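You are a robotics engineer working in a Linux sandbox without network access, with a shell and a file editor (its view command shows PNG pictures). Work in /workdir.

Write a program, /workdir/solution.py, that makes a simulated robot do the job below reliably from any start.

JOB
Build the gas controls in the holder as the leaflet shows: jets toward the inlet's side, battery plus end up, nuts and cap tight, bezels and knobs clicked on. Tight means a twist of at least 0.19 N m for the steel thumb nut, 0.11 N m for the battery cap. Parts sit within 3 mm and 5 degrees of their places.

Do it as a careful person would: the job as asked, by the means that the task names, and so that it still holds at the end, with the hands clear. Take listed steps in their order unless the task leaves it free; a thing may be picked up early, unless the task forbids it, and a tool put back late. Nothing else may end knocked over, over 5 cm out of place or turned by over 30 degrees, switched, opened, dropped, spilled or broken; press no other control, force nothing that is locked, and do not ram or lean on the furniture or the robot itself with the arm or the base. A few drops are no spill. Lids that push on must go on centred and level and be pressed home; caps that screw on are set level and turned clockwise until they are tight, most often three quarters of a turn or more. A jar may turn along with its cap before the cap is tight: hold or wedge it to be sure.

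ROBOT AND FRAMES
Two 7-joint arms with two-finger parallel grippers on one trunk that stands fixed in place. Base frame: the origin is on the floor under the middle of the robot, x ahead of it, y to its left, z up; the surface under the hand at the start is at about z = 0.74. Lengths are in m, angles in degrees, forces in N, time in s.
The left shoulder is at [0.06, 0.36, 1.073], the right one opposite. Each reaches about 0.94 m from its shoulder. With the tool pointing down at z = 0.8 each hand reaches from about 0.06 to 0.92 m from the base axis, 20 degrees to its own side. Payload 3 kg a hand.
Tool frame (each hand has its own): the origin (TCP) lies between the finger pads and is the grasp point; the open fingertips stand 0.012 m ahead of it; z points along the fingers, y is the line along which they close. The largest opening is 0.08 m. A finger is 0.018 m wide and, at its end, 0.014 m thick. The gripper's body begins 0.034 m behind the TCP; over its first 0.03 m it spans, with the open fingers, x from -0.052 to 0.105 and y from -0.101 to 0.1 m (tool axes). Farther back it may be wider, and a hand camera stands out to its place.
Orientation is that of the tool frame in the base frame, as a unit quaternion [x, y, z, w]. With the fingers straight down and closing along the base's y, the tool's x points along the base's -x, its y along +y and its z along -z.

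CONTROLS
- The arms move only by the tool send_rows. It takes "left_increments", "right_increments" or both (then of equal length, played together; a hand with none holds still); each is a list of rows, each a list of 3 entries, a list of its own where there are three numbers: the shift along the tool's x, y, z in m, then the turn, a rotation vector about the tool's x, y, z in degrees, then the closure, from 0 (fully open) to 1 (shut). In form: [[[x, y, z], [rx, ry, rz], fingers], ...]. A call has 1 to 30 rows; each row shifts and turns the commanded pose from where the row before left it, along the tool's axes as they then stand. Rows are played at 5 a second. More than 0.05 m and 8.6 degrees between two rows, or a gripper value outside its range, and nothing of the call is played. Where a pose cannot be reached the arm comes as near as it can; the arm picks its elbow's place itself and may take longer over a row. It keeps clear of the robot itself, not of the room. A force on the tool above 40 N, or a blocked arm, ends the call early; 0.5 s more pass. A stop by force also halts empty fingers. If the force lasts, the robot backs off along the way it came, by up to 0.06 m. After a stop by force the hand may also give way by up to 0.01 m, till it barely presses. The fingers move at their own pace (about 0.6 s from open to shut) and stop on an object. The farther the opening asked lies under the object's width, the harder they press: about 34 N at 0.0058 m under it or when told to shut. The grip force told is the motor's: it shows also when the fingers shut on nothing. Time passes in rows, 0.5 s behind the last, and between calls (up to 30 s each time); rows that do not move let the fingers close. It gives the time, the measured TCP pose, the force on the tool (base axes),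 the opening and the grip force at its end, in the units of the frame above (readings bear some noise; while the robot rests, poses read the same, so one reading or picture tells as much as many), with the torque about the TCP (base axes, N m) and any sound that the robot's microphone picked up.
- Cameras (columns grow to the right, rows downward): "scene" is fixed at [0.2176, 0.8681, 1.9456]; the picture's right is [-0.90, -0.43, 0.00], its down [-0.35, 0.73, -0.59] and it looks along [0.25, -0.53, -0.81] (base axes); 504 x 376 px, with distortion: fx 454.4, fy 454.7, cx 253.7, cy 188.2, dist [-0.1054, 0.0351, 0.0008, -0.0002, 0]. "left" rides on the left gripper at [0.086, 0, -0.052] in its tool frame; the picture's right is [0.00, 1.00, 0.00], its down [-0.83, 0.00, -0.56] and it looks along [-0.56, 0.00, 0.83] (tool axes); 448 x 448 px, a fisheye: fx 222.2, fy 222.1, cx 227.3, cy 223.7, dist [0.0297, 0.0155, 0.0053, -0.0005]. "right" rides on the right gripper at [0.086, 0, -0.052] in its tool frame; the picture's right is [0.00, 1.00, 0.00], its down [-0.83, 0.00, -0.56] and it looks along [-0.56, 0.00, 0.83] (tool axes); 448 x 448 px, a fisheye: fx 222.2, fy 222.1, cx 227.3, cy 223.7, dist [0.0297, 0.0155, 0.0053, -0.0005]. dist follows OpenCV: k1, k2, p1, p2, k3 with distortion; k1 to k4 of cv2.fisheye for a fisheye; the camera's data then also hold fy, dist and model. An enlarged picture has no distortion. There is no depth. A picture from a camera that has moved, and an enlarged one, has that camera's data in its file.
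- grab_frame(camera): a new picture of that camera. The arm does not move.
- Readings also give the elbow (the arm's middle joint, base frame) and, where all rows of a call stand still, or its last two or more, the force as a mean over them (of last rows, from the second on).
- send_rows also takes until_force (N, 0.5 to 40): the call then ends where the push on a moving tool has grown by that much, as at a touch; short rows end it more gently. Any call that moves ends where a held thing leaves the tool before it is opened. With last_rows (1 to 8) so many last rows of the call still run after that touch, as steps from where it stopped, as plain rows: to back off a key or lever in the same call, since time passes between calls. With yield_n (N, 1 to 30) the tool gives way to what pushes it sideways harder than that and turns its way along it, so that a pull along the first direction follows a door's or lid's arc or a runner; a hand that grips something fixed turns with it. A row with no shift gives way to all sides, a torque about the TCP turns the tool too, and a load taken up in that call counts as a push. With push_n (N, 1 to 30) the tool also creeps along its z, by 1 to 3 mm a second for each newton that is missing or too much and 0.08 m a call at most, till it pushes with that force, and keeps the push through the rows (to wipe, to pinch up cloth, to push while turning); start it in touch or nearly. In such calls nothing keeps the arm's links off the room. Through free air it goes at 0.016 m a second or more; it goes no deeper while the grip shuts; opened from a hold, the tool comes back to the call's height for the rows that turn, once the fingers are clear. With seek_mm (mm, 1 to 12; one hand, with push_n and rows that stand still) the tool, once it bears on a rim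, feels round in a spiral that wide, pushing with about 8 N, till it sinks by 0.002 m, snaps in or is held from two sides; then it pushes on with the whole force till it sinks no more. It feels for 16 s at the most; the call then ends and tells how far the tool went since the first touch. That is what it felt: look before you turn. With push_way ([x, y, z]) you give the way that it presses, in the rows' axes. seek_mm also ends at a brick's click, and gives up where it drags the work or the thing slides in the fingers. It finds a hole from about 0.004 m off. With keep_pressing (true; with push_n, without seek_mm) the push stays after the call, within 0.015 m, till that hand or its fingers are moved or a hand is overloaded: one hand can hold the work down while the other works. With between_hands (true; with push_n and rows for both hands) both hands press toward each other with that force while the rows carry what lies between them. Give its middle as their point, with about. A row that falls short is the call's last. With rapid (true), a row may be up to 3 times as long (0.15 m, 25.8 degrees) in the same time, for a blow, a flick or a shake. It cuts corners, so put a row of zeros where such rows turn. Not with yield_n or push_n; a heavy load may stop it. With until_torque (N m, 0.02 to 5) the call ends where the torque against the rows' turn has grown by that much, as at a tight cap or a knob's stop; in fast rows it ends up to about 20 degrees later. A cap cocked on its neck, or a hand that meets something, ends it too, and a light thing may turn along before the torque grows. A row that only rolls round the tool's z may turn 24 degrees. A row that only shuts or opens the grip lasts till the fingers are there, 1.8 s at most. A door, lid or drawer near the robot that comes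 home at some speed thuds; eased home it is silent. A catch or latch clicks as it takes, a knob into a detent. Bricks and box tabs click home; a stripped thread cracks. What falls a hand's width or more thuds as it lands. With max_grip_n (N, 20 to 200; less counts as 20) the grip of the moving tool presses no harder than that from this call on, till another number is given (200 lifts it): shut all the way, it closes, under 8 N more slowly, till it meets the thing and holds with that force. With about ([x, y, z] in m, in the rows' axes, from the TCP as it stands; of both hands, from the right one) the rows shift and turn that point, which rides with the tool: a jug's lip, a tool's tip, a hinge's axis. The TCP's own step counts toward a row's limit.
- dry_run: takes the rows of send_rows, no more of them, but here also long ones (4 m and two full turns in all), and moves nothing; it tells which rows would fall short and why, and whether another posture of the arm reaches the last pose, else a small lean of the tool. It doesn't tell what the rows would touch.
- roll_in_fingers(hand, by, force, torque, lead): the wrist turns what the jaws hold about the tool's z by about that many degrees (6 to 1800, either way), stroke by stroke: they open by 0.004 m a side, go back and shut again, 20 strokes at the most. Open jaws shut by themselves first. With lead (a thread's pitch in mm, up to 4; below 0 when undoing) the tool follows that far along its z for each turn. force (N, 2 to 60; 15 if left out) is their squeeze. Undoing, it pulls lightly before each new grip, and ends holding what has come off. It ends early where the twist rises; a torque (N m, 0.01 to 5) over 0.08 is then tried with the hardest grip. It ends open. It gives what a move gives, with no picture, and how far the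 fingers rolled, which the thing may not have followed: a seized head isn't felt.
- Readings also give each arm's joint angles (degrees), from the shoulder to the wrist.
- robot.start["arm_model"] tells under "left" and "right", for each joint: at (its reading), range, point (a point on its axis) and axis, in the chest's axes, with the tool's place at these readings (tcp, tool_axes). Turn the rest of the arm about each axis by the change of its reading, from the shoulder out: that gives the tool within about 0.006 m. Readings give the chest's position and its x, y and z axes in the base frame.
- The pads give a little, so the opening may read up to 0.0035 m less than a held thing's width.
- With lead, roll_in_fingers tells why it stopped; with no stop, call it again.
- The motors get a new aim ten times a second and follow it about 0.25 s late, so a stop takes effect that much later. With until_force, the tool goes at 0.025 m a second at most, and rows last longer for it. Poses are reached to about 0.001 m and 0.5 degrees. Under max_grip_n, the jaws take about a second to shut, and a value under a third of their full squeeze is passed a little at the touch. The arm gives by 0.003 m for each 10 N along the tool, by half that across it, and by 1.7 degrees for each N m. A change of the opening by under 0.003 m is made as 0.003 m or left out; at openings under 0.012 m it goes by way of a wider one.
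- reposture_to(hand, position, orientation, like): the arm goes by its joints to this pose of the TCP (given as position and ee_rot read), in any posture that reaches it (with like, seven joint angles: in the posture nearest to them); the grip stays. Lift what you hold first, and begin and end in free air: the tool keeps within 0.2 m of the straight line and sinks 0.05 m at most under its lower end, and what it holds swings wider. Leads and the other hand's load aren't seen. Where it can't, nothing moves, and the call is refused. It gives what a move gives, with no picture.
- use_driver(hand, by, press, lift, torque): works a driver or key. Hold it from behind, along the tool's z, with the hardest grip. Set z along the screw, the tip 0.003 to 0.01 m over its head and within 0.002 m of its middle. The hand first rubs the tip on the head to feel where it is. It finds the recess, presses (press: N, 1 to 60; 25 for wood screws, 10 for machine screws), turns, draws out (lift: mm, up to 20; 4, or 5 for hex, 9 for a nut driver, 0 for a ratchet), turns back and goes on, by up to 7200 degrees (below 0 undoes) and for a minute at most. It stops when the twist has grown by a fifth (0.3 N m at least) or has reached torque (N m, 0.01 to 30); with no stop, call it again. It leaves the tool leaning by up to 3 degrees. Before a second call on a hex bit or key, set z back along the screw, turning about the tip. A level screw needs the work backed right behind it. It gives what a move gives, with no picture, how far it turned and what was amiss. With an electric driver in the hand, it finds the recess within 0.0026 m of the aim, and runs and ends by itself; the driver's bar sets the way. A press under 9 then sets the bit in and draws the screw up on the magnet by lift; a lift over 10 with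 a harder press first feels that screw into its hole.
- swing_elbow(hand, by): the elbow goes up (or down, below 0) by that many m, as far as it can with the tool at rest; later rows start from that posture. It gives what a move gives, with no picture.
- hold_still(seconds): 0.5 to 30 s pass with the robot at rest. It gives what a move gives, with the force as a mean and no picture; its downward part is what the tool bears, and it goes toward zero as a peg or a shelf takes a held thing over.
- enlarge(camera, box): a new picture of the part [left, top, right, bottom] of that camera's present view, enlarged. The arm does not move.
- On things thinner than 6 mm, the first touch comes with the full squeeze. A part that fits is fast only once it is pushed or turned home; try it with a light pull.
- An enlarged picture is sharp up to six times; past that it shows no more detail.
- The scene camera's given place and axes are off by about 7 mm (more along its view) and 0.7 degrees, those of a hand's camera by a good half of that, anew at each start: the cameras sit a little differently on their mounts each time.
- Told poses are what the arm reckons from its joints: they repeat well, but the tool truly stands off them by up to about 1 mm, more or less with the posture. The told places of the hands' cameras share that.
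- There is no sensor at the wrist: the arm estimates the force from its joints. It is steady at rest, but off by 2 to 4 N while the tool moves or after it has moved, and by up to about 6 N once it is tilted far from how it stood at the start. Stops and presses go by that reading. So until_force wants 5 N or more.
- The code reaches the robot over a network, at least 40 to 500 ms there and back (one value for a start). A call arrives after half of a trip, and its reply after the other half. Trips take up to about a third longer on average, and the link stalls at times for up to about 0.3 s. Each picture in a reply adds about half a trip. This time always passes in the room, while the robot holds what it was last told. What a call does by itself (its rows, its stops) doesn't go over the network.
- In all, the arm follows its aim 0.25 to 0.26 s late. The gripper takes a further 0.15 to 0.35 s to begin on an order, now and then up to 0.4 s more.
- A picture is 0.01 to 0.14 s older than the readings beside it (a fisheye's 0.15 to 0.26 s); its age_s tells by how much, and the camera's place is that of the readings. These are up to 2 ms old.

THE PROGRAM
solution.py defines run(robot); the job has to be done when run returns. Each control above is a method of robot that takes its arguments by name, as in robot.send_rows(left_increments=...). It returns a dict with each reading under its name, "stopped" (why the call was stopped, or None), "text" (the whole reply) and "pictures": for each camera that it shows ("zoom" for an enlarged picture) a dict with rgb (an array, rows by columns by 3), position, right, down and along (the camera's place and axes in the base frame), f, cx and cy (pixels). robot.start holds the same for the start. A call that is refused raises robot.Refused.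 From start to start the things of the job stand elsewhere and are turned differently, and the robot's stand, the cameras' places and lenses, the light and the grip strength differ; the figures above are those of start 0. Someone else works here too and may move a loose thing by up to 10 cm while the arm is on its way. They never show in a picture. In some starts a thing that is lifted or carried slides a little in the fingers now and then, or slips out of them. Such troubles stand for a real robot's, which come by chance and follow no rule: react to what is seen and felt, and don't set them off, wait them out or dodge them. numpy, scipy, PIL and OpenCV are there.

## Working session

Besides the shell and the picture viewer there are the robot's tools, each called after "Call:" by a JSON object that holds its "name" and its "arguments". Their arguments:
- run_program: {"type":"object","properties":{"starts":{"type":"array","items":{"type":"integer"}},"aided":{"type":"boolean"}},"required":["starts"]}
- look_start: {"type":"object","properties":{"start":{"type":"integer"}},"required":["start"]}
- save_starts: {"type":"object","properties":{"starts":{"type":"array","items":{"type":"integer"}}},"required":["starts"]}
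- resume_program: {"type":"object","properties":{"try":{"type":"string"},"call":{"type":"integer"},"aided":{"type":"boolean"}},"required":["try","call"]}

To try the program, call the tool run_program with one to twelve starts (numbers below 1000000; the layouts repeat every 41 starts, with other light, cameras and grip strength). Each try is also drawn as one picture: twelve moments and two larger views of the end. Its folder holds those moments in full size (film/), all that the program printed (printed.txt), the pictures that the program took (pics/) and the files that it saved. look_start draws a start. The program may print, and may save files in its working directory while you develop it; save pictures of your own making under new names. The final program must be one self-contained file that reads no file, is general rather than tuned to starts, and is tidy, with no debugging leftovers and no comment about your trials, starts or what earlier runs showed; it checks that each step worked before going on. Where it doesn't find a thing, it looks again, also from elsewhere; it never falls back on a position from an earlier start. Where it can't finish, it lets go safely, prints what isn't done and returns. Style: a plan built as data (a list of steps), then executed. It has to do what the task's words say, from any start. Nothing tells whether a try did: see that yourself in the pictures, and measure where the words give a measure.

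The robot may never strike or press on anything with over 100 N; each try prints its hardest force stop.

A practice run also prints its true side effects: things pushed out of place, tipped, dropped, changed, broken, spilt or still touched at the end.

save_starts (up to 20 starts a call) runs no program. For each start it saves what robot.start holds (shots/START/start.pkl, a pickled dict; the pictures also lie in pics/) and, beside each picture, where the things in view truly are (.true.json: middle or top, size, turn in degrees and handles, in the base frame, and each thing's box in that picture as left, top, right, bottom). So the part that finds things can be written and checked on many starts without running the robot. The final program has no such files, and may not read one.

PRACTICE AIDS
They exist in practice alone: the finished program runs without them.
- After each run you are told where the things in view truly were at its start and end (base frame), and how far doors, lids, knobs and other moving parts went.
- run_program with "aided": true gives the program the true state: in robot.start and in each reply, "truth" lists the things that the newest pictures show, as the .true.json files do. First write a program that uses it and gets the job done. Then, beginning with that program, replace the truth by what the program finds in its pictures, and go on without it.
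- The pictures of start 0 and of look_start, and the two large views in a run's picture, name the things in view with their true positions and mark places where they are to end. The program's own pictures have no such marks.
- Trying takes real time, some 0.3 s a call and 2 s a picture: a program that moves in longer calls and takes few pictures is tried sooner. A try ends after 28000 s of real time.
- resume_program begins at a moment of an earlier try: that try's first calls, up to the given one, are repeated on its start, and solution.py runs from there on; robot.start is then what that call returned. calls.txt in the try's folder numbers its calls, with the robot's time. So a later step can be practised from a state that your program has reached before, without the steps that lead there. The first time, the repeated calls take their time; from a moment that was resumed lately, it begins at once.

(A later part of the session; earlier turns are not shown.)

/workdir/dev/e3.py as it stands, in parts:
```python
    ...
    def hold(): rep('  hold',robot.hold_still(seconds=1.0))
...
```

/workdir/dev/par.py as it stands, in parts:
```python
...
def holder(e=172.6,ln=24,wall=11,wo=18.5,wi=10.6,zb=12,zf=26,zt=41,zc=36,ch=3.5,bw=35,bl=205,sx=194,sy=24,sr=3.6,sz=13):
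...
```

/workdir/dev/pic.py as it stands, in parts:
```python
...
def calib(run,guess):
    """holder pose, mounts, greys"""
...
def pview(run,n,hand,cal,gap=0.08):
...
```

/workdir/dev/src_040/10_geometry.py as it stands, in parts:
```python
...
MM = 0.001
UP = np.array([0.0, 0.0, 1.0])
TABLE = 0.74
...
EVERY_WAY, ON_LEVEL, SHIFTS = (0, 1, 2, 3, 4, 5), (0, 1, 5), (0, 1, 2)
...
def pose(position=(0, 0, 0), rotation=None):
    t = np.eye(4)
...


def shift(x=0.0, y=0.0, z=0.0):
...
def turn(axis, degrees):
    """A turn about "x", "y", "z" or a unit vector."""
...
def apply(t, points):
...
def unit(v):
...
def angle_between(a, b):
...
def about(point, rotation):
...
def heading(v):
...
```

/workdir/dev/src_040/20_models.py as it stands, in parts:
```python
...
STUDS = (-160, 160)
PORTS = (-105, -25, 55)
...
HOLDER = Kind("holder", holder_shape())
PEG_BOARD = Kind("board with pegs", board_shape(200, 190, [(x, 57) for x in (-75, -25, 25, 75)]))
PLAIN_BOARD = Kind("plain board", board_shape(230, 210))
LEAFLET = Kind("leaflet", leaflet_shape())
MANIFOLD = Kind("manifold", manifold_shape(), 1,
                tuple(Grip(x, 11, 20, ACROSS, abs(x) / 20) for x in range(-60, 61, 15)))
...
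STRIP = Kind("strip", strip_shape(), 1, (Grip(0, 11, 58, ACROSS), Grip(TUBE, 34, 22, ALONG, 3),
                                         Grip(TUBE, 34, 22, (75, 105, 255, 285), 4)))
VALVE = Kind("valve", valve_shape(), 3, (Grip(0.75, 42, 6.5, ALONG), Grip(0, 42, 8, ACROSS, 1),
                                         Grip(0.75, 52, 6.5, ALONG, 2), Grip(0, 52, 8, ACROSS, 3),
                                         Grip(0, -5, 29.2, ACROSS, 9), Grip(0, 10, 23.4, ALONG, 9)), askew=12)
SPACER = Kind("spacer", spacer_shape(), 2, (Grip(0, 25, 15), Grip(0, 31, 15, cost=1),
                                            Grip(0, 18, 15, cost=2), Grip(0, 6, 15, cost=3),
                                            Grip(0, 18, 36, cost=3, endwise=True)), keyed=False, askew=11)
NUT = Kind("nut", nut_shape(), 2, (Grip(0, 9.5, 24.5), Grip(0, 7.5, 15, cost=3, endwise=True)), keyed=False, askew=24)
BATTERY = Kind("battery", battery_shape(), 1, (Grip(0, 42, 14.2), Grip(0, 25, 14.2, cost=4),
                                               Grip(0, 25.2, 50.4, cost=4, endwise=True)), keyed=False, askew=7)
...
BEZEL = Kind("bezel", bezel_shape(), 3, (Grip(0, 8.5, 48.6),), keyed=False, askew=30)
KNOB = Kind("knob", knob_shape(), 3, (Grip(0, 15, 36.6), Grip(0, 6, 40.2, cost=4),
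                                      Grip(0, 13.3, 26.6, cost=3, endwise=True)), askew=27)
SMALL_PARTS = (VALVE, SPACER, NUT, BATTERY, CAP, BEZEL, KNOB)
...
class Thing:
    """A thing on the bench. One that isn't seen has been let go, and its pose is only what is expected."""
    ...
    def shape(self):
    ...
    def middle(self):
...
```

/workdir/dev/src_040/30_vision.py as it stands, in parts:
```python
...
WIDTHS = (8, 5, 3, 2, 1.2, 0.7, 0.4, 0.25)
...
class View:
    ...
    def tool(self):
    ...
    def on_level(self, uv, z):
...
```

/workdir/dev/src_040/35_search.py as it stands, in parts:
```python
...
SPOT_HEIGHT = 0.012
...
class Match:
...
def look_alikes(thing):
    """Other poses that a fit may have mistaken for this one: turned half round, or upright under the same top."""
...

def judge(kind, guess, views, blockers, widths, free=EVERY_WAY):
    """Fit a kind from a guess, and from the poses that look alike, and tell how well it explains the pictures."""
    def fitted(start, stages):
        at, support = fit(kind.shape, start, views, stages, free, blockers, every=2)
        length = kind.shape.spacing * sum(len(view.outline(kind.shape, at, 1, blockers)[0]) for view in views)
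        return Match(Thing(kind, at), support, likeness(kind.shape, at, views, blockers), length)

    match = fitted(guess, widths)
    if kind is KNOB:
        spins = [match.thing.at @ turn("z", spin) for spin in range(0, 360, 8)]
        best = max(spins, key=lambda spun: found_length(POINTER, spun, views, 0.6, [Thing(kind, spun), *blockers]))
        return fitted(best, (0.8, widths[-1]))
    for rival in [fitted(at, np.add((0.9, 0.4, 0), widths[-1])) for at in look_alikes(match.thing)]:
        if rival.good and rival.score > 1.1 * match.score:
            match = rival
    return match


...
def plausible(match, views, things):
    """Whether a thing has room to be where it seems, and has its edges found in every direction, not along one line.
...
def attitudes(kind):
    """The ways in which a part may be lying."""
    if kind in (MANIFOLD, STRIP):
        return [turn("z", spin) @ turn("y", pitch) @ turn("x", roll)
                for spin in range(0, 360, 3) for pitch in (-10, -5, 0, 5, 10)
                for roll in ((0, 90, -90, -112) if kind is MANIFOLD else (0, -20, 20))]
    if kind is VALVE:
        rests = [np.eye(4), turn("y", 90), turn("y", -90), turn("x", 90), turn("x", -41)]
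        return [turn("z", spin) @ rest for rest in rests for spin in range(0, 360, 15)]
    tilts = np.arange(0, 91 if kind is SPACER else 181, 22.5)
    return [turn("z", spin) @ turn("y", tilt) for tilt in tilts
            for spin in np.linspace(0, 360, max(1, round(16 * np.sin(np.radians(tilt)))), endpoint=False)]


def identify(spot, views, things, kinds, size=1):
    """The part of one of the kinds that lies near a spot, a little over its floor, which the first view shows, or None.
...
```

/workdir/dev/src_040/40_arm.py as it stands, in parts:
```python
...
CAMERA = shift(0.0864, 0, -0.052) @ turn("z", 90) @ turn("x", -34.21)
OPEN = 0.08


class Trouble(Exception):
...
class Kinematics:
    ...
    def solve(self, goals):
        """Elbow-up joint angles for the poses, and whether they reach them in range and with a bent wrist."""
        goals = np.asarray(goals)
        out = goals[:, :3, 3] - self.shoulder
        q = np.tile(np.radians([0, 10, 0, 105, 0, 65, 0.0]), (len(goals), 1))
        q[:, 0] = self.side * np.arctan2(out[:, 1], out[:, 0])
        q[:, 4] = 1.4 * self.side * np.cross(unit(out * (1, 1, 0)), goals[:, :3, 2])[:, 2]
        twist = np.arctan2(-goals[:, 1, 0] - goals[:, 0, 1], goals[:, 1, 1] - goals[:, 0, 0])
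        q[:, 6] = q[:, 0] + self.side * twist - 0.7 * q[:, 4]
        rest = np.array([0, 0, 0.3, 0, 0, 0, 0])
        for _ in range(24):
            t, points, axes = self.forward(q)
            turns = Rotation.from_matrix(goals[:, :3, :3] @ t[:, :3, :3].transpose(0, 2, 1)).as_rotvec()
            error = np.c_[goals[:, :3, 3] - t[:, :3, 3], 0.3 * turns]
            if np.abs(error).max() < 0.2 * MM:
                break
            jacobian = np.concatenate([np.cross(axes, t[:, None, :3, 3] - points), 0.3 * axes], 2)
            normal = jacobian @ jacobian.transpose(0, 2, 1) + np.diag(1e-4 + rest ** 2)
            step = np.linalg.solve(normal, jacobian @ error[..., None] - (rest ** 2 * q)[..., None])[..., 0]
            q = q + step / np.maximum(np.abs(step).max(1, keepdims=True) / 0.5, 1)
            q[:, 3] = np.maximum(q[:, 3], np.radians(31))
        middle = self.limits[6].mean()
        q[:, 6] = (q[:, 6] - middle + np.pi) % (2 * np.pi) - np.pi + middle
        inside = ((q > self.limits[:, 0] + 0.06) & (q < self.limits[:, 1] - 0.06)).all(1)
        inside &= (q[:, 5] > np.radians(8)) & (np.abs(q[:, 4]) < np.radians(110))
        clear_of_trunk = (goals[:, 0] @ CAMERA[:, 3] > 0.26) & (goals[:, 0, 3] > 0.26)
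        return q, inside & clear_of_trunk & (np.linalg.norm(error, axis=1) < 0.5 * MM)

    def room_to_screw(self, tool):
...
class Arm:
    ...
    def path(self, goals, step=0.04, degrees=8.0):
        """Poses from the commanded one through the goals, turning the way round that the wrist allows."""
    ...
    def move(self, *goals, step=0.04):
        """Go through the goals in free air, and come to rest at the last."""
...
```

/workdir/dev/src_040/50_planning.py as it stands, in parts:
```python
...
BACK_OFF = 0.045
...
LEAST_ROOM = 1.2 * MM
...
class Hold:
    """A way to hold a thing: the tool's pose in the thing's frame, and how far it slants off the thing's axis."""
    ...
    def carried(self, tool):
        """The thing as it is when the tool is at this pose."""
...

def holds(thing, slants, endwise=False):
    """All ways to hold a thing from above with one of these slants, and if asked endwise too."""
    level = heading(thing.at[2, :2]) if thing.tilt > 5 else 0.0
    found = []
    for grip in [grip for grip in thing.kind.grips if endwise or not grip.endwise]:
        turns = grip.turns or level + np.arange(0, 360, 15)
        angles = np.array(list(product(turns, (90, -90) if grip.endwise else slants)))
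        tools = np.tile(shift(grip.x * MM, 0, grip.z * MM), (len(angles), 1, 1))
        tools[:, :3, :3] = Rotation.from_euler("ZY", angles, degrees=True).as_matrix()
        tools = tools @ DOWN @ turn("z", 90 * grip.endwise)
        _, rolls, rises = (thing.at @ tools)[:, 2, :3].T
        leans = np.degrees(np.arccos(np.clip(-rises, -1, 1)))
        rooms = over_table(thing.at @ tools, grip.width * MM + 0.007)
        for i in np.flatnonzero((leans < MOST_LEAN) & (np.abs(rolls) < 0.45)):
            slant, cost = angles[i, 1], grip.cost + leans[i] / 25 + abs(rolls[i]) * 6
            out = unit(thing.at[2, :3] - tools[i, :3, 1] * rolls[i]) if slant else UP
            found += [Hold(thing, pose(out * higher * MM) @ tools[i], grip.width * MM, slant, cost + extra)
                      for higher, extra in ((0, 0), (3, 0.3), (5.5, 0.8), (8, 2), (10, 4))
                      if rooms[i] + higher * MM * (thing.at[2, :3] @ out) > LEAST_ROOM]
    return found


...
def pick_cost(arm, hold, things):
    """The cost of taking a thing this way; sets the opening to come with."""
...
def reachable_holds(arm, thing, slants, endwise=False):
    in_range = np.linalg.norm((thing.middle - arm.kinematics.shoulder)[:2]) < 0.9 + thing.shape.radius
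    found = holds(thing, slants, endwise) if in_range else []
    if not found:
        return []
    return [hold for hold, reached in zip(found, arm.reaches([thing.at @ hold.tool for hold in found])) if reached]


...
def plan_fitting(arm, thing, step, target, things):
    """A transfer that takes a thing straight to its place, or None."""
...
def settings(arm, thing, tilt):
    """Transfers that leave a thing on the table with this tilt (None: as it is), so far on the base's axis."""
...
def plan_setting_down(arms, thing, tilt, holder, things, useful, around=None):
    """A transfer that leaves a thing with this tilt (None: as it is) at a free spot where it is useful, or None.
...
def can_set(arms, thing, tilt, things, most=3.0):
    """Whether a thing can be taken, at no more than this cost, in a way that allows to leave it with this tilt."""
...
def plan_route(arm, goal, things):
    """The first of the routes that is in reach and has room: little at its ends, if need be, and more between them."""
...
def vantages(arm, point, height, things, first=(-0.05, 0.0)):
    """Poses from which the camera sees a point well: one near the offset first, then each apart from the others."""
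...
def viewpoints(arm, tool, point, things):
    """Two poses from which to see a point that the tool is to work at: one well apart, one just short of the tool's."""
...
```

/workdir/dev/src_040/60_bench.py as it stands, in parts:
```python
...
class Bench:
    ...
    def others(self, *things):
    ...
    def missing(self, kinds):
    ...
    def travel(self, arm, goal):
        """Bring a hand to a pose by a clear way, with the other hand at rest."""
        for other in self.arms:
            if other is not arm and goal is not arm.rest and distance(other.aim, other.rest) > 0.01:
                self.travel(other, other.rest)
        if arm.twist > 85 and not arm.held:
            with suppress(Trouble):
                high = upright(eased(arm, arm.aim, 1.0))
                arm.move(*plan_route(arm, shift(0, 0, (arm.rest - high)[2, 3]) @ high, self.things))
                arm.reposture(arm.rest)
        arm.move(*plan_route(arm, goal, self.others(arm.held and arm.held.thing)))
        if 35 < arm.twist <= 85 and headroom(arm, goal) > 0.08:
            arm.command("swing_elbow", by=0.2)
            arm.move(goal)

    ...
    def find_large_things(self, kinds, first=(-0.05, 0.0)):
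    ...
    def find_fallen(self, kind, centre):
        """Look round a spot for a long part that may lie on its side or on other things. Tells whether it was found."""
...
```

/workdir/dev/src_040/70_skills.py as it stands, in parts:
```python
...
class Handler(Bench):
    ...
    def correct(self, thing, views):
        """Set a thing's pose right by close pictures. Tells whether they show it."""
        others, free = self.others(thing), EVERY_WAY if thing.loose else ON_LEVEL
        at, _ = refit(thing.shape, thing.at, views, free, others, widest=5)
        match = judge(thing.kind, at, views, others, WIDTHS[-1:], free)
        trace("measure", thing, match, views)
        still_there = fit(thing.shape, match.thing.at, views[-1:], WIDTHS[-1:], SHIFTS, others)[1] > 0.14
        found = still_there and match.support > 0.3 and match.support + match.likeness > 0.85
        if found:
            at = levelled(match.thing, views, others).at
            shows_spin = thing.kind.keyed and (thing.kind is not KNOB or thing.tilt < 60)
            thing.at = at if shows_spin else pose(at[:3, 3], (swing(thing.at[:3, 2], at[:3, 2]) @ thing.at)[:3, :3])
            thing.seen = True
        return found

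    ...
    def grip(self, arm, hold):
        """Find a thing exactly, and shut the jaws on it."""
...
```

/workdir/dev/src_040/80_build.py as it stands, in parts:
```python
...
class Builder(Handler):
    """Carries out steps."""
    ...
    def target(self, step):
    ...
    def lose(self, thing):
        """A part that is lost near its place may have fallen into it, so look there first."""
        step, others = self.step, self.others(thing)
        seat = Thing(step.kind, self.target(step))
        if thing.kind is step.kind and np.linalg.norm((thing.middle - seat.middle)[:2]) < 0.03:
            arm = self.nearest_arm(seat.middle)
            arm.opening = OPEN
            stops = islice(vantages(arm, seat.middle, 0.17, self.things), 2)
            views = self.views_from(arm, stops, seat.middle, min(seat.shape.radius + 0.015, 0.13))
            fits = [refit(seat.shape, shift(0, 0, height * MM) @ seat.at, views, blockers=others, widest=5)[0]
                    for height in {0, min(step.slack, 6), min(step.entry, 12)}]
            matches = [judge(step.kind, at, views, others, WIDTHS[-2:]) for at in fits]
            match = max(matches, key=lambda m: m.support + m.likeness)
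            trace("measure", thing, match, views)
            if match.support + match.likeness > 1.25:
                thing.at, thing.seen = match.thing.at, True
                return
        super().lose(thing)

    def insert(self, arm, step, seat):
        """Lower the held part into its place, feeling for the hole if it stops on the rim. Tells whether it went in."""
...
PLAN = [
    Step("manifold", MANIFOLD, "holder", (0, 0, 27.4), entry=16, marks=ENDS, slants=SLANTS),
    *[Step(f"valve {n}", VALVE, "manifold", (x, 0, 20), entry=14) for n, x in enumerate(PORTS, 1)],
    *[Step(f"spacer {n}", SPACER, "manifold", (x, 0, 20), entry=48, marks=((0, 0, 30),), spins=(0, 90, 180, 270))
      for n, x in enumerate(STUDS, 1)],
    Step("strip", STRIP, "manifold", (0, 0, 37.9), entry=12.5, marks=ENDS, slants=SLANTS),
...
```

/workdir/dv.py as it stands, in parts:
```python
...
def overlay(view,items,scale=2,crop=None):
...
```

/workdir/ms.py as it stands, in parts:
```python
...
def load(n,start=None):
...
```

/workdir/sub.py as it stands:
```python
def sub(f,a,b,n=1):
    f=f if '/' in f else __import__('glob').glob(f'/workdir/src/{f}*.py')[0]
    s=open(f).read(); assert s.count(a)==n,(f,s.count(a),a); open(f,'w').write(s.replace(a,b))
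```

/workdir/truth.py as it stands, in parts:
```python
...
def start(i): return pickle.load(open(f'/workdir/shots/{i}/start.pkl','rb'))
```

```bash
cd /workdir && python3 - <<'E'
import json,glob,math
for s in range(41):
    f=glob.glob(f'/workdir/shots/{s}/pics/*scene*.true.json')
    d=json.load(open(f[0]))['things']
    far=[]
    for t in d:
        p=t.get('centre')
        if p and 'leaflet' not in t['name']:
            r=min(math.hypot(p[0]-0.06,p[1]-y) for y in (0.36,-0.36))
            if r>0.80 or (s==40 and 'batt' in t['name']): far.append((t['name'],round(r,3),p[:2]))
    print(s,far)
E
head -5 runs/041_start40/printed.txt; tail -3 runs/041_start40/printed.txt
```

```text
0 [('control strip', 0.824, [0.85, 0.124])]
1 [('gas manifold', 0.801, [0.803, 0.062]), ('control strip', 0.88, [0.89, 0.069]), ('gas valve', 0.828, [0.885, 0.43]), ('gas valve', 0.803, [0.863, 0.336]), ('black bezel', 0.856, [0.912, -0.277])]
2 []
3 []
4 []
5 [('control strip', 0.839, [0.824, -0.013]), ('white spacer', 0.805, [0.85, 0.206]), ('black bezel', 0.803, [0.858, -0.268])]
6 [('control strip', 0.831, [0.835, 0.061])]
7 []
8 [('control strip', 0.843, [0.83, 0.018]), ('small silver knob', 0.804, [0.855, -0.24])]
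9 []
10 [('control strip', 0.809, [0.794, 0.019])]
11 []
12 []
13 []
14 [('teal battery', 0.838, [0.892, -0.261])]
15 []
16 [('control strip', 0.831, [0.836, 0.063]), ('gas valve', 0.821, [0.877, 0.442]), ('small silver knob', 0.857, [0.899, -0.187])]
17 [('control strip', 0.855, [0.852, -0.037]), ('teal battery', 0.821, [0.876, -0.272])]
18 [('black bezel', 0.806, [0.84, -0.155])]
19 []
20 [('control strip', 0.823, [0.837, 0.089]), ('small silver knob', 0.83, [0.883, -0.252])]
21 []
22 []
23 []
24 []
25 [('gas manifold', 0.808, [0.79, -0.013]), ('control strip', 0.9, [0.892, -0.017]), ('white spacer', 0.818, [0.877, 0.328]), ('black bezel', 0.816, [0.875, -0.397]), ('black bezel', 0.846, [0.904, -0.303])]
26 []
27 [('control strip', 0.872, [0.876, 0.053]), ('gas valve', 0.878, [0.938, 0.336]), ('small silver knob', 0.874, [0.926, -0.241])]
28 [('control strip', 0.882, [0.885, 0.049]), ('white spacer', 0.802, [0.862, 0.351]), ('teal battery', 0.89, [0.944, -0.258]), ('small silver knob', 0.825, [0.875, -0.229])]
29 [('control strip', 0.813, [0.791, -0.004])]
30 [('teal battery', 0.847, [0.906, -0.319])]
31 [('control strip', 0.836, [0.834, -0.044]), ('gas valve', 0.815, [0.85, 0.16]), ('black bezel', 0.804, [0.855, -0.478])]
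32 []
33 []
34 []
35 [('gas manifold', 0.814, [0.793, 0.006]), ('control strip', 0.88, [0.869, -0.013]), ('teal battery', 0.848, [0.904, -0.444]), ('small silver knob', 0.841, [0.901, -0.38]), ('steel thumb nut', 0.848, [0.908, 0.346])]
36 [('control strip', 0.87, [0.882, 0.074]), ('gas valve', 0.807, [0.865, 0.306]), ('black bezel', 0.862, [0.898, -0.159]), ('small silver knob', 0.868, [0.924, -0.276]), ('steel thumb nut', 0.821, [0.881, 0.385])]
37 []
38 [('gas valve', 0.815, [0.835, 0.611])]
39 []
40 [('gas manifold', 0.807, [0.795, -0.027]), ('control strip', 0.885, [0.874, -0.013]), ('teal battery', 0.897, [0.927, -0.129]), ('black bezel', 0.83, [0.888, -0.304]), ('small silver knob', 0.815, [0.874, -0.403]), ('steel thumb nut', 0.88, [0.94, 0.338])]
manifold: the valve has to be taken another way
valve 3: the left hand met something
valve 3: the left hand met something
nut 2: no way to take a nut was found
battery: no way to take a battery was found
battery: no way to take a battery was found
battery: no way to take a battery was found
Not done: battery, cap, bezel 1, bezel 2, bezel 3, knob 1, knob 2, knob 3
```

```bash
cd /workdir && cat > dev/e42.py <<'E'
from sub import sub
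# 1: no half turns of long parts from close pictures
sub('35', '''def judge(kind, guess, views, blockers, widths, free=EVERY_WAY):
    """Fit a kind from a guess, and from the poses that look alike, and tell how well it explains the pictures."""
''', '''def judge(kind, guess, views, blockers, widths, free=EVERY_WAY, close_up=False):
    """Fit a kind from a guess, and from the poses that look alike, and tell how well it explains the pictures.

    Close-ups show too little of a large thing to tell which way round it is.
    """
''')
sub('35', '''    for rival in [fitted(at, np.add((0.9, 0.4, 0), widths[-1])) for at in look_alikes(match.thing)]:
''', '''    if close_up and kind not in SMALL_PARTS:
        return match
    for rival in [fitted(at, np.add((0.9, 0.4, 0), widths[-1])) for at in look_alikes(match.thing)]:
''')
sub('70', "match = judge(thing.kind, at, views, others, WIDTHS[-1:], free)", "match = judge(thing.kind, at, views, others, WIDTHS[-1:], free, close_up=True)")
sub('80', "matches = [judge(step.kind, at, views, others, WIDTHS[-2:]) for at in fits]", "matches = [judge(step.kind, at, views, others, WIDTHS[-2:], close_up=True) for at in fits]")
# 2: keep away from the other shoulder
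sub('40', "OPEN = 0.08\n", "OPEN = 0.08\nARMS_APART = 0.3\n")
sub('40', '''        return q, inside & clear_of_trunk & (np.linalg.norm(error, axis=1) < 0.5 * MM)
''', '''        clear_of_other_arm = (np.linalg.norm(self.from_other_shoulder(points[:, 5:]), axis=2) > ARMS_APART).all(1)
        return q, inside & clear_of_trunk & clear_of_other_arm & (np.linalg.norm(error, axis=1) < 0.5 * MM)

    def from_other_shoulder(self, points):
        """The level ways from the other arm's shoulder to points."""
        return (points - self.shoulder * (1, -1, 1)) * (1, 1, 0)
''')
sub('60', '''        if arm.twist > 85 and not arm.held:
''', '''        things = self.others(arm.held and arm.held.thing)
        away = arm.kinematics.from_other_shoulder(apply(arm.aim, (0, 0, -0.1)))
        if np.linalg.norm(away) < ARMS_APART - 0.01:
            with suppress(Trouble):
                arm.move(*plan_route(arm, pose(0.06 * unit(away) + 0.01 * UP) @ arm.aim, things))
        if arm.twist > 85 and not arm.held:
''')
sub('60', "arm.move(*plan_route(arm, shift(0, 0, (arm.rest - high)[2, 3]) @ high, self.things))", "arm.move(*plan_route(arm, shift(0, 0, (arm.rest - high)[2, 3]) @ high, things))")
sub('60', "arm.move(*plan_route(arm, goal, self.others(arm.held and arm.held.thing)))", "arm.move(*plan_route(arm, goal, things))")
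# 3: far parts
sub('50', '''def holds(thing, slants, endwise=False):
    """All ways to hold a thing from above with one of these slants, and if asked endwise too."""
    level = heading(thing.at[2, :2]) if thing.tilt > 5 else 0.0
''', '''def holds(thing, slants, endwise, reach):
    """All ways to hold a thing from above with one of these slants, and if asked endwise too.

    reach is the level way to it from the shoulder. If that is long, a leaning hand may hold it with its very tips.
    """
    level = heading(thing.at[2, :2] if 5 < thing.tilt < 175 else reach @ thing.at[:3, :3])
''')
sub('50', '''            found += [Hold(thing, pose(out * higher * MM) @ tools[i], grip.width * MM, slant, cost + extra)
                      for higher, extra in ((0, 0), (3, 0.3), (5.5, 0.8), (8, 2), (10, 4))
                      if rooms[i] + higher * MM * (thing.at[2, :3] @ out) > LEAST_ROOM]
''', '''            offsets = [(out * higher, extra) for higher, extra in ((0, 0), (3, 0.3), (5.5, 0.8), (8, 2), (10, 4))
                       if rooms[i] + higher * MM * (thing.at[2, :3] @ out) > LEAST_ROOM]
            if np.linalg.norm(reach) > 0.87 and leans[i] > 25 and slant:
                short = 6 * unit(out * (out @ tools[i, :3, 2]) - tools[i, :3, 2])
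                offsets += [(offset + short, extra + 2) for offset, extra in offsets]
            found += [Hold(thing, pose(offset * MM) @ tools[i], grip.width * MM, slant, cost + extra)
                      for offset, extra in offsets]
''')
sub('50', '''    in_range = np.linalg.norm((thing.middle - arm.kinematics.shoulder)[:2]) < 0.9 + thing.shape.radius
    found = holds(thing, slants, endwise) if in_range else []
''', '''    reach = (thing.middle - arm.kinematics.shoulder) * (1, 1, 0)
    found = holds(thing, slants, endwise, reach) if np.linalg.norm(reach) < 0.9 + thing.shape.radius else []
''')
# 4: the strip on its side
sub('35', "else (0, -20, 20))]", "else (0, -20, 20, -90, 90))]")
E
cp -r src dev/src_041 && ./py dev/e42.py && ./mkgo && awk 'length>120' src/*.py; grep -n "holds(" src/*.py dev/trace.py dev/go.py | grep -v reachable; ./py dev/t40b.py; sed -n 1,60p src/10_geometry.py | grep -n -A4 "def unit\|def heading"
```

```text
2625 solution.py
src/50_planning.py:69:def holds(thing, slants, endwise, reach):
src/50_planning.py:169:    found = holds(thing, slants, endwise, reach) if np.linalg.norm(reach) < 0.9 + thing.shape.radius else []
[(804, 498), (805, 1344), (807, 1464), (809, 498), (810, 1344), (812, 1469), (815, 498), (816, 1344), (818, 1467), (820, 498), (821, 1344), (823, 1467)]
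tilt 0.0
left 0 0 0 []
left 90 0 0 []
left None 0 0 []
right 0 35 14 [0.0, 0.0, 0.0, 0.0, 0.0]
right 90 26 16 [0.0, 0.0, 0.0, 0.0, 0.0]
right None 35 14 [0.0, 0.0, 0.0, 0.0, 0.0]
True 0.9486744403839111
tilt 180.0
left 0 0 0 []
left 90 0 0 []
left None 0 0 []
right 0 0 0 []
right 90 0 0 []
right None 4 0 []
False 0.38810014724731445
56:def unit(v):
57-    v = np.asarray(v, float)
58-    return v / np.maximum(np.linalg.norm(v, axis=-1, keepdims=True), 1e-12)
59-
60-
```

```bash
cd /workdir && cat > dev/t40d.py <<'E'
sys_path=__import__('sys').path.insert(0,'/workdir/dev')
from pic import *
import time
class R: start=pickle.load(open('/workdir/shots/40/start.pkl','rb')); Refused=RuntimeError
b=Builder(R); b.things=[Thing(KINDS[k],at,l) for k,at,l in pickle.load(open('dev/things40.pkl','rb')) if k not in('strip','manifold')]; b.holder=b.things[0]
for dx in (-0.004,0,0.003,0.006,0.01):
    th=Thing(BATTERY,pose((0.927+dx,-0.129,TABLE))@turn('z',37))
    tr=plan_setting_down(b.arms,th,0,b.holder.at,b.things,lambda m:True)
    if not tr: print(dx,None); continue
    T=th.at@tr.hold.tool; q,ok=tr.arm.kinematics.solve([T,T@shift(0,0,-BACK_OFF)])
    print(dx,tr.hold.slant,(tr.hold.tool[:3,3]*1000).round(1),round(tr.cost,1),np.degrees(q).round(0).tolist(),tr.tool[:3,3].round(3),angle_between(tr.tool[:3,2],-UP))
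    print('   vp',[v[:3,3].round(3) for v in viewpoints(tr.arm,T,th.middle,b.things+[th])])
E
./py dev/t40d.py; cat runs/041_start34/printed.txt | head -12; python3 - <<'E'
import json,glob,os
for f in sorted(glob.glob('/workdir/runs/041_start34/pics/*_zoom.json')):
    n=int(os.path.basename(f).split('_')[0])
    if 340<n<420:
        p=json.load(open(f)); print(n,round(p['f']),[round(x,2) for x in p['position']],end=' | ')
E
cat dev/pic.py | sed -n 1,3p; ls dev/cal_*; python3 -c "
import json;d=json.load(open('/workdir/shots/34/pics/000_scene.true.json'))['things']
for t in d: print(t['name'],t.get('centre'),t.get('yaw'),t.get('tilt'))"
```

```text
-0.004 40.0 [ 0.   0.  47.5] 5.0 [[15.0, 85.0, -0.0, 36.0, -0.0, 19.0, -180.0], [15.0, 67.0, -0.0, 65.0, -0.0, 8.0, -180.0]] [ 0.479 -0.094  0.788] 39.999999999999986
   vp [array([ 0.894, -0.23 ,  0.899]), array([ 0.895, -0.136,  0.822])]
0 40.0 [-4.8  3.6 45. ] 6.4 [[15.0, 86.0, 0.0, 33.0, -25.0, 24.0, -145.0], [14.0, 68.0, 0.0, 61.0, -38.0, 15.0, -132.0]] [ 0.484 -0.091  0.785] 39.999999999999986
   vp [array([ 0.789, -0.129,  0.818]), array([ 0.892, -0.129,  0.819])]
0.003 40.0 [-5.6  2.3 45. ] 6.5 [[15.0, 87.0, -0.0, 34.0, -0.0, 20.0, -180.0], [15.0, 68.0, -0.0, 64.0, -0.0, 8.0, -180.0]] [ 0.484 -0.091  0.785] 39.999999999999986
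   vp [array([ 0.895, -0.231,  0.896]), array([ 0.896, -0.138,  0.819])]
0.006 None
0.01 None
strip: it slipped out of the left hand
strip: no strip was found
Not done: strip, nut 1, nut 2, battery, cap, bezel 1, bezel 2, bezel 3, knob 1, knob 2, knob 3
350 1018 [0.59, 0.06, 0.91] | 352 1067 [0.59, -0.02, 0.98] | 357 873 [0.53, -0.06, 0.92] | 359 832 [0.45, -0.06, 0.85] | 367 678 [0.34, 0.09, 0.86] | 373 826 [0.35, 0.1, 0.87] | 376 867 [0.4, 0.18, 0.91] | 380 1467 [0.55, 0.3, 1.01] | 382 1671 [0.44, 0.3, 1.01] | 384 1467 [0.55, -0.02, 1.01] | 386 1671 [0.44, -0.02, 1.01] | 388 263 [0.73, 0.12, 0.92] | 390 227 [0.7, 0.05, 0.86] | 398 651 [0.71, 0.05, 0.85] | 399 470 [0.71, 0.05, 0.85] | 400 464 [0.71, 0.05, 0.85] | 404 312 [0.52, 0.14, 1.0] | 406 287 [0.59, 0.14, 1.0] | 408 367 [0.51, 0.14, 1.14] | 410 459 [0.27, 0.14, 1.14] | 413 411 [0.51, 0.38, 1.14] | 415 413 [0.51, -0.1, 1.14] | 419 442 [0.33, 0.73, 1.1] | from dv import *
import json
def picture(run,n):
dev/cal_041_start36.pkl
dev/cal_041_start40.pkl
gas manifold [0.685, 0.153, 0.774] 86.0 0
control strip [0.799, 0.162, 0.762] -90.0 0
gas valve [0.83, 0.418, 0.779] 51.0 0
gas valve [0.52, 0.152, 0.779] -43.0 0
gas valve [0.593, 0.461, 0.793] 115.0 0
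white spacer [0.76, 0.388, 0.758] -24.0 0
white spacer [0.525, 0.539, 0.758] 167.0 0
teal battery [0.59, -0.377, 0.765] -116.0 0
black bezel [0.539, -0.057, 0.75] 160.0 16
small silver knob [0.822, -0.19, 0.753] 52.0 0
black bezel [0.801, -0.103, 0.747] -167.0 0
small silver knob [0.664, -0.104, 0.767] -120.0 0
black bezel [0.507, -0.261, 0.747] 153.0 0
small silver knob [0.795, -0.279, 0.753] -40.0 0
steel thumb nut [0.585, 0.591, 0.747] -101.0 0
steel thumb nut [0.7, 0.595, 0.747] -3.0 0
```

```bash
cd /workdir && cat > dev/e43.py <<'E'
from sub import sub
sub('50', "short = 6 * unit(", "short = 7 * unit(")
sub('50', '''    roll_left = np.degrees(np.abs(arm.kinematics.limits[6] - q[0, 6]).min())
    strain = max(0.0, np.degrees(abs(q[0, 4])) - 60) + 2 * max(0.0, 25 - roll_left)
''', '''    bend, swivel, roll_left = np.degrees([q[0, 3], abs(q[0, 4]), np.abs(arm.kinematics.limits[6] - q[0, 6]).min()])
    strain = 8 * max(0.0, 40 - bend) + max(0.0, swivel - 60) + 2 * max(0.0, 25 - roll_left)
''')
E
./py dev/e43.py && ./mkgo && ./py dev/t40d.py | grep -v vp
cat > dev/t34.py <<'E'
sys_path=__import__('sys').path.insert(0,'/workdir/dev')
from pic import *
import time
run='041_start34'; cal=calib(run,pose((0.6,0.15,TABLE))@turn('z',-90)); H=Thing(HOLDER,cal['holder'],False); print(H.at[:3,3])
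M=Thing(MANIFOLD,H.at@shift(0,0,0.0274),False)
th=[H,M]+[Thing(VALVE,M.at@shift(x*MM,0,0.02),False) for x in PORTS]+[Thing(SPACER,M.at@shift(x*MM,0,0.02),False) for x in STUDS]
vs={n:pview(run,n,'left',cal) for n in (408,410,413,415)}
ims=[]
for pair in ((408,410),(410,413),(413,415)):
    views=[vs[n] for n in pair]
    c=views[0].on_level(np.array([224.,224]),TABLE); t=time.time()
    f=identify(c+SPOT_HEIGHT*UP,views,th,[STRIP],size=3)
    print(pair,c.round(3),f and (f.middle.round(3),round(f.tilt),round(heading(f.at[:3,0])),f.at[:3,2].round(2)),time.time()-t)
    ims.append(np.hstack([overlay(v,[(STRIP.shape,f.at)] if f else [],1) for v in views]))
    if f: pickle.dump((f.at,[(t.kind.name,t.at) for t in th]),open('dev/strip34.pkl','wb'))
cv2.imwrite('v/a.png',np.vstack(ims))
E
./py dev/t34.py
```

```text
2625 solution.py
-0.004 40.0 [ 0.   0.  47.5] 6.4 [[15.0, 85.0, -0.0, 36.0, -0.0, 19.0, -180.0], [15.0, 67.0, -0.0, 65.0, -0.0, 8.0, -180.0]] [ 0.479 -0.094  0.788] 39.999999999999986
0 40.0 [-5.6  4.2 45. ] 8.4 [[15.0, 85.0, 0.0, 35.0, -25.0, 23.0, -145.0], [14.0, 67.0, 0.0, 62.0, -38.0, 15.0, -132.0]] [ 0.485 -0.09   0.785] 39.999999999999986
0.003 40.0 [-6.5  2.6 50. ] 8.9 [[15.0, 84.0, 0.0, 38.0, -0.0, 18.0, -180.0], [15.0, 67.0, -0.0, 65.0, -0.0, 8.0, -180.0]] [ 0.485 -0.09   0.79 ] 39.999999999999986
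0.006 40.0 [-6.5  2.6 50. ] 11.4 [[15.0, 87.0, -0.0, 32.0, -0.0, 21.0, -180.0], [15.0, 68.0, -0.0, 64.0, -0.0, 9.0, -180.0]] [ 0.485 -0.09   0.79 ] 39.999999999999986
0.01 None
left 5 0.5355019836998994 [0.5889 0.1368 0.7394]
right 5 0.47339597634028246 [0.5878 0.1368 0.7383]
[0.5878 0.1368 0.7383]
(408, 410) [0.591 0.139 0.74 ] None 13.377418279647827
(410, 413) [0.59  0.139 0.74 ] None 13.818497657775879
(413, 415) [0.588 0.14  0.74 ] None 15.397109031677246
```

View /workdir/v/a.png

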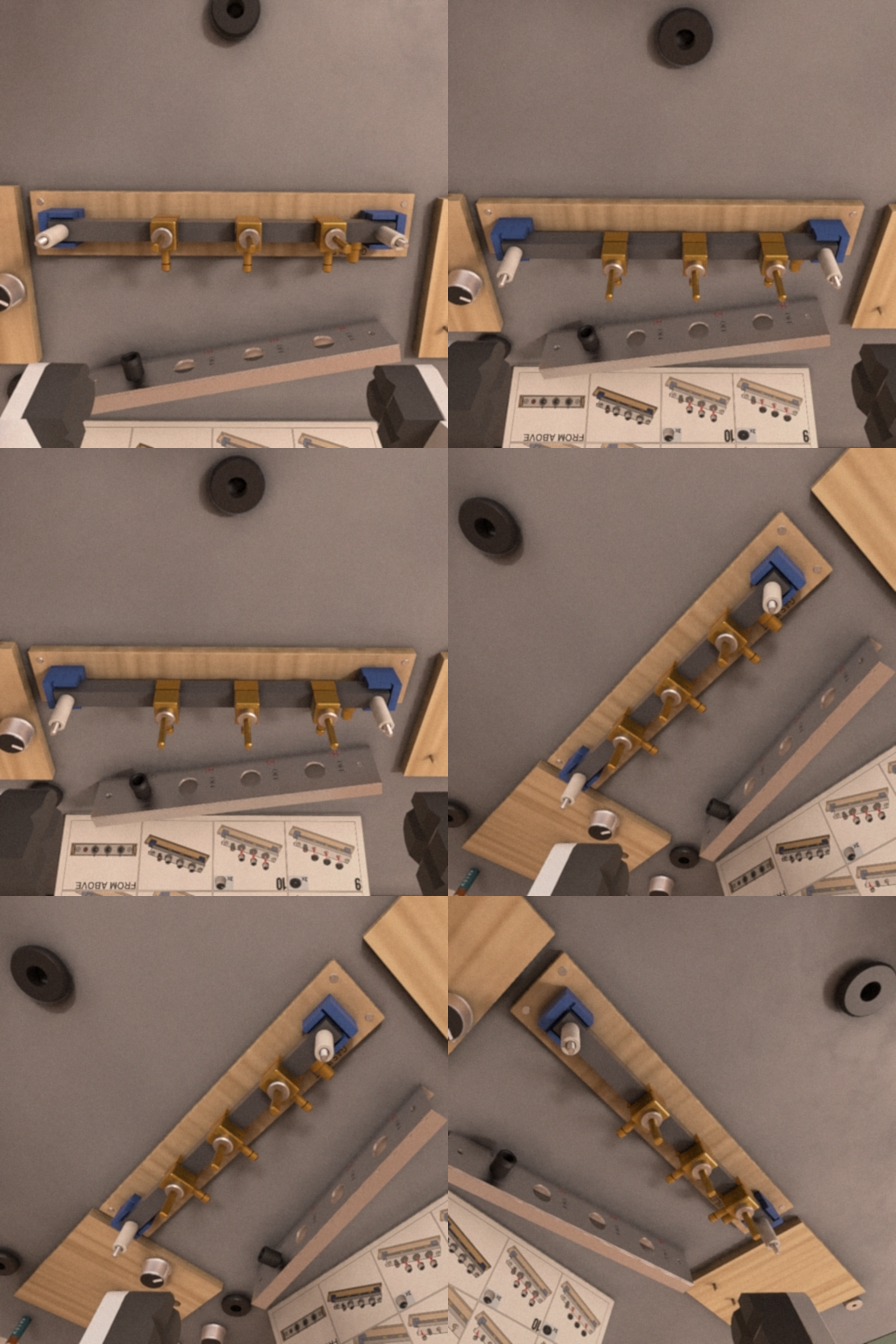

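```bash
cd /workdir && cat > dev/e44.py <<'E'
from sub import sub
sub('35', "cell, reach, floor, stride = 1.3 * MM * size, 24, spot[2] - SPOT_HEIGHT, 3 * MM * size", "cell, reach, floor, stride = 1.3 * MM * size, 12 + 12 * size, spot[2] - SPOT_HEIGHT, 3 * MM * size")
sub('35', "size tells how many times wider and coarser than for a small part the search is.", "size tells how many times coarser than for a small part the search is; it is wider as well.")
E
./py dev/e44.py && ./mkgo && time ./py dev/t34.py
```

```text
2625 solution.py
[0.5878 0.1368 0.7383]
(408, 410) [0.591 0.139 0.74 ] None 48.07825016975403
(410, 413) [0.59  0.139 0.74 ] None 46.26527142524719
(413, 415) [0.588 0.14  0.74 ] None 40.144545555114746
real	2m15.978s
user	2m14.469s
sys	0m0.376s
```

```bash
cd /workdir && cat > dev/t34b.py <<'E'
sys_path=__import__('sys').path.insert(0,'/workdir/dev')
from pic import *
import time
run='041_start34'; cal=calib(run,None); H=Thing(HOLDER,cal['holder'],False)
M=Thing(MANIFOLD,H.at@shift(0,0,0.0274),False)
th=[H,M]+[Thing(VALVE,M.at@shift(x*MM,0,0.02),False) for x in PORTS]+[Thing(SPACER,M.at@shift(x*MM,0,0.02),False) for x in STUDS]
vs={n:pview(run,n,'left',cal) for n in (408,410,413,415)}
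at=turn('z',-79)@turn('x',90); at=pose(np.array([0.739,0.148,0.769])-apply(at,STRIP.shape.middle))@at; print(at[:3,2])
ims=[]
for pair in ((408,410),(410,413),(413,415)):
    views=[vs[n] for n in pair]
    m=judge(STRIP,at,views,th,(6,3.6,1.8,1.05)); print(pair,m.thing.middle.round(3),round(m.thing.tilt),m.support,m.likeness,plausible(m,views,th))
    ims.append(np.hstack([overlay(v,[(STRIP.shape,m.thing.at)],1) for v in views]))
cv2.imwrite('v/a.png',np.vstack(ims[:2]))
pickle.dump((m.thing.at,[(t.kind.name,t.at) for t in th]),open('dev/strip34.pkl','wb'))
E
./py dev/t34b.py; grep -n -A28 "^def likeness" src/30_vision.py; grep -n -A22 "def has_paint" src/30_vision.py
```

```text
[-0.9816 -0.1908  0.    ]
(408, 410) [0.741 0.148 0.769] 95 0.6160541153658003 1.0 True
(410, 413) [0.741 0.148 0.769] 94 0.5856462828582102 1.0 True
(413, 415) [0.741 0.148 0.768] 94 0.57957435925917 1.0 True
173:def likeness(shape, at, views, blockers=()):
174-    """How well the pictures' colours agree with the shape's paints, from 0 to 1."""
175-    agree = {}
176-    for view in views:
177-        eye = apply(inverse(at), view.eye)
178-        seen = ((unit(eye - shape.dabs) * shape.facing).sum(1) > 0.3) & ~shape.hides(shape.dabs, eye)
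179-        seen[seen] = view.shows(apply(at, shape.dabs[seen]), blockers)
180-        for paint in np.unique(shape.paints[seen]):
181-            uv = view.project(apply(at, shape.dabs[seen & (shape.paints == paint)]))
182-            agree.setdefault(paint, []).extend(view.has_paint(uv, paint))
183-    weights = [min(len(dabs), 25) for dabs in agree.values()]
184-    return float(np.average([np.mean(dabs) for dabs in agree.values()], weights=weights)) if agree else 0.0
73:    def has_paint(self, uv, paint):
74-        colour = sample(self.smooth, uv) / self.grey
75-        warmth = (colour[..., 0] - colour[..., 2]) / (colour[..., 0] + colour[..., 2] + 0.05)
76-        (dim, bright), (cold, warm) = PAINTS[paint]
77-        return (colour.mean(-1) > dim) & (colour.mean(-1) < bright) & (warmth > cold) & (warmth < warm)
78-
79-    @cached_property
80-    def edges(self):
81-        """The picture's edge pixels, their tangents, and their steepness."""
82-        xx, xy, yy = (self.dx ** 2).sum(2), (self.dx * self.dy).sum(2), (self.dy ** 2).sum(2)
83-        steepness = np.sqrt((xx + yy) / 2 + np.hypot((xx - yy) / 2, xy))
84-        v, u = np.nonzero(steepness > 1.5 * self.noise + 0.7)
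85-        angle = np.arctan2(2 * xy[v, u], xx[v, u] - yy[v, u]) / 2
86-        uv, normal, here = np.c_[u, v], np.c_[np.cos(angle), np.sin(angle)], steepness[v, u]
87-        peak = (here > sample(steepness, uv + normal)) & (here >= sample(steepness, uv - normal))
88-        return uv[peak], normal[peak] @ [[0, 1], [-1, 0]], here[peak] - 1.5 * self.noise
89-
90-    def outline(self, shape, at, every=1, blockers=()):
91-        """The shape's visible edge points and their tangents, in the base frame."""
92-        points, tangents = shape.edges_from(apply(inverse(at), self.eye), every)
93-        points, tangents = apply(at, points), tangents @ at[:3, :3].T
94-        seen = self.shows(points, blockers)
95-        return points[seen], tangents[seen]
```

View /workdir/v/a.png

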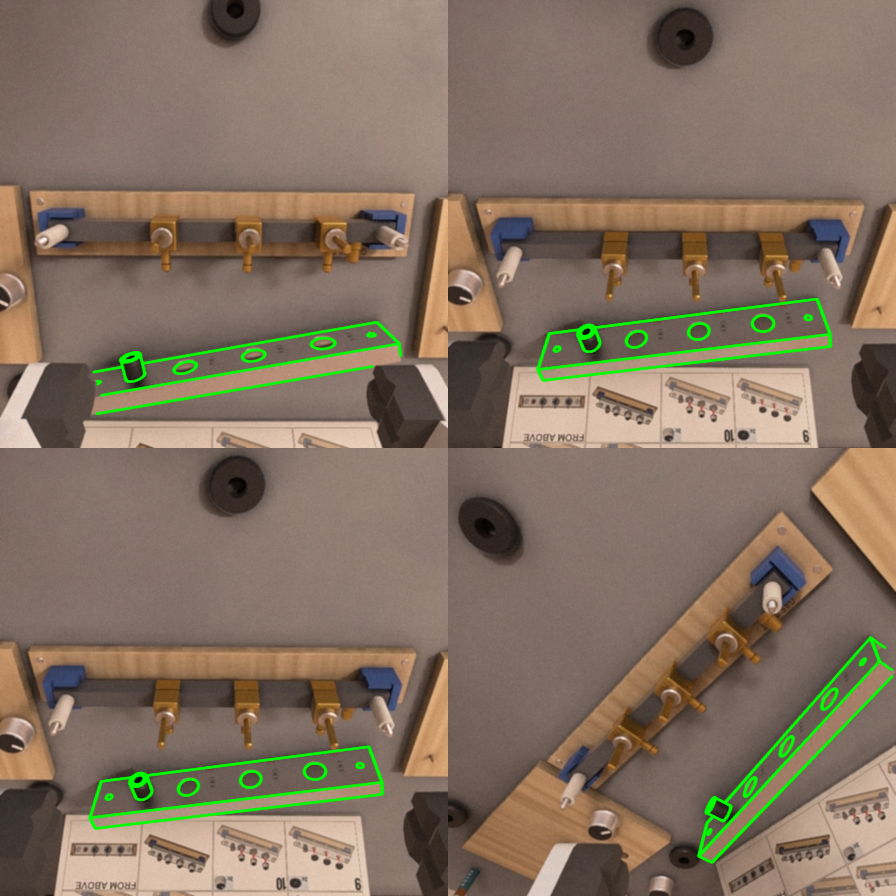

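```bash
cd /workdir && cat > dev/e45.py <<'E'
from sub import sub
sub('35', "12 + 12 * size, spot[2]", "24, spot[2]")
sub('35', "size tells how many times coarser than for a small part the search is; it is wider as well.", "size tells how many times wider and coarser than for a small part the search is.")
sub('60', '''        stops = vantages(arm, centre, 0.4, self.things)
''', '''        stops = vantages(arm, centre, 0.4, self.things)
        spots = [centre + SPOT_HEIGHT * UP + aside * self.holder.at[:3, 1] for aside in (0, 0.12, -0.12)]
''')
sub('60', '''            thing = len(views) > 1 and identify(centre + SPOT_HEIGHT * UP, views[-2:], self.things, [kind], size=3)
            if thing:
                self.things.append(thing)
                return True
''', '''            for spot in spots * (len(views) > 1):
                thing = identify(spot, views[-2:], self.things, [kind], size=3)
                if thing:
                    self.things.append(thing)
                    return True
''')
sub('60', '''        for least, first in ((0.014, (-0.12, 0.12)), (0.009, (-0.12, -0.12)), (0.005, (0.0, 0.0)))[:rounds]:
''', '''        for least, first, along in SEARCH_ROUNDS[:rounds]:
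''')
sub('60', '''                self.find_large_things(large, first)
''', '''                self.find_large_things(large, first)
            for kind in [kind for kind in self.missing(large) if kind.grips]:
                with suppress(Trouble):
                    self.find_fallen(kind, apply(self.holder.at, (along, 0.03, 0)))
''')
sub('60', '''TOPS = {HOLDER''', '''# For each: the faintest spot that counts, where to look from first, and where along the holder to seek a fallen part.
SEARCH_ROUNDS = ((0.014, (-0.12, 0.12), 0.0), (0.009, (-0.12, -0.12), -0.17), (0.005, (0.0, 0.0), 0.17))

TOPS = {HOLDER''')
E
./py dev/e45.py && ./mkgo && awk 'length>120' src/*.py; sed -i 's/f=identify(c+SPOT_HEIGHT\*UP,/f=identify(c+0.12*H.at[:3,1]+SPOT_HEIGHT*UP,/; s/^    if f: pickle.*//' dev/t34.py; (./py dev/t34.py > /tmp/t34.out 2>&1 &) 
cat > dev/t34c.py <<'E'
sys_path=__import__('sys').path.insert(0,'/workdir/dev')
from pic import *
import time
class R: start=pickle.load(open('/workdir/shots/34/start.pkl','rb')); Refused=RuntimeError
at,th=pickle.load(open('dev/strip34.pkl','rb'))
b=Builder(R); b.things=[Thing(KINDS[k],a,False) for k,a in th]; b.holder=b.things[0]
b.built={'manifold':b.things[1]}
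tr=json.load(open('/workdir/shots/34/pics/000_scene.true.json'))['things']
for t in tr:
    k={'teal battery':BATTERY,'black bezel':BEZEL,'small silver knob':KNOB,'steel thumb nut':NUT}.get(t['name'])
    if k: b.things.append(Thing(k,pose((*t['centre'][:2],t['foot_top_z'][0]))))
H=b.holder.at
b.things+=[Thing(LEAFLET,pose((0.83,0.137,TABLE))@turn('z',-90),False),Thing(PLAIN_BOARD,pose((0.61,-0.19,TABLE))@turn('z',-90),False),Thing(PEG_BOARD,pose((0.63,0.46,TABLE))@turn('z',-90),False)]
step=[s for s in PLAN if s.kind is STRIP][0]; target=b.target(step)
for name,A in (('true',at),('tube away',about(Thing(STRIP,at).middle,turn('z',180))@at),('near side',shift(-0.27,0)@at),('near away',shift(-0.27,0)@about(Thing(STRIP,at).middle,turn('z',180))@at)):
    S=Thing(STRIP,A); others=list(b.things); t=time.time()
    def fittings(thing): return filter(None,(plan_fitting(arm,thing,step,target,others) for arm in b.arms))
    for arm in b.arms:
        trs=settings(arm,S,0); ok=[(round(pick_cost(arm,x.hold,others),1),x.hold.slant) for x in trs]; print(name,arm.hand,len(trs),[o for o in ok if o[0]<np.inf][:8])
    T=plan_setting_down(b.arms,S,0,H,others,lambda m:any(fittings(m)))
    if T: body=T.hold.carried(T.tool); print('  ->',T.arm.hand,T.hold.slant,T.hold.tool[:3,3],round(T.cost,1),body.middle.round(3),round(body.tilt),round(heading(body.at[:3,0])),time.time()-t)
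    else: print('  -> none',time.time()-t)
    T=plan_setting_down(b.arms,S,None,H,others,lambda m:can_set(b.arms,m,0,others,3))
    if T: body=T.hold.carried(T.tool); print('  as is ->',T.arm.hand,T.hold.slant,T.hold.tool[:3,3],round(T.cost,1),body.middle.round(3),round(body.tilt),round(heading(body.at[:3,0])),time.time()-t)
    else: print('  as is -> none',time.time()-t)
E
./py dev/t34c.py; sleep 15; cat /tmp/t34.out
```

```text
2633 solution.py
true left 1 []
true right 1 []
  -> none 0.2915503978729248
  as is -> none 60.8721809387207
tube away left 0 []
tube away right 0 []
  -> none 0.19128632545471191
  as is -> none 30.104384422302246
near side left 0 []
near side right 0 []
  -> none 0.23439478874206543
  as is -> none 64.48753547668457
near away left 1 []
near away right 0 []
  -> none 0.4012784957885742
  as is -> none 44.89450788497925
[0.5878 0.1368 0.7383]
(408, 410) [0.591 0.139 0.74 ] (array([0.765, 0.153, 0.771]), 85, 101, array([0.98, 0.19, 0.09])) 14.134403467178345
(410, 413) [0.59  0.139 0.74 ] (array([0.765, 0.153, 0.77 ]), 85, 101, array([0.98, 0.2 , 0.08])) 13.957821369171143
(413, 415) [0.588 0.14  0.74 ] None 12.717431783676147
```

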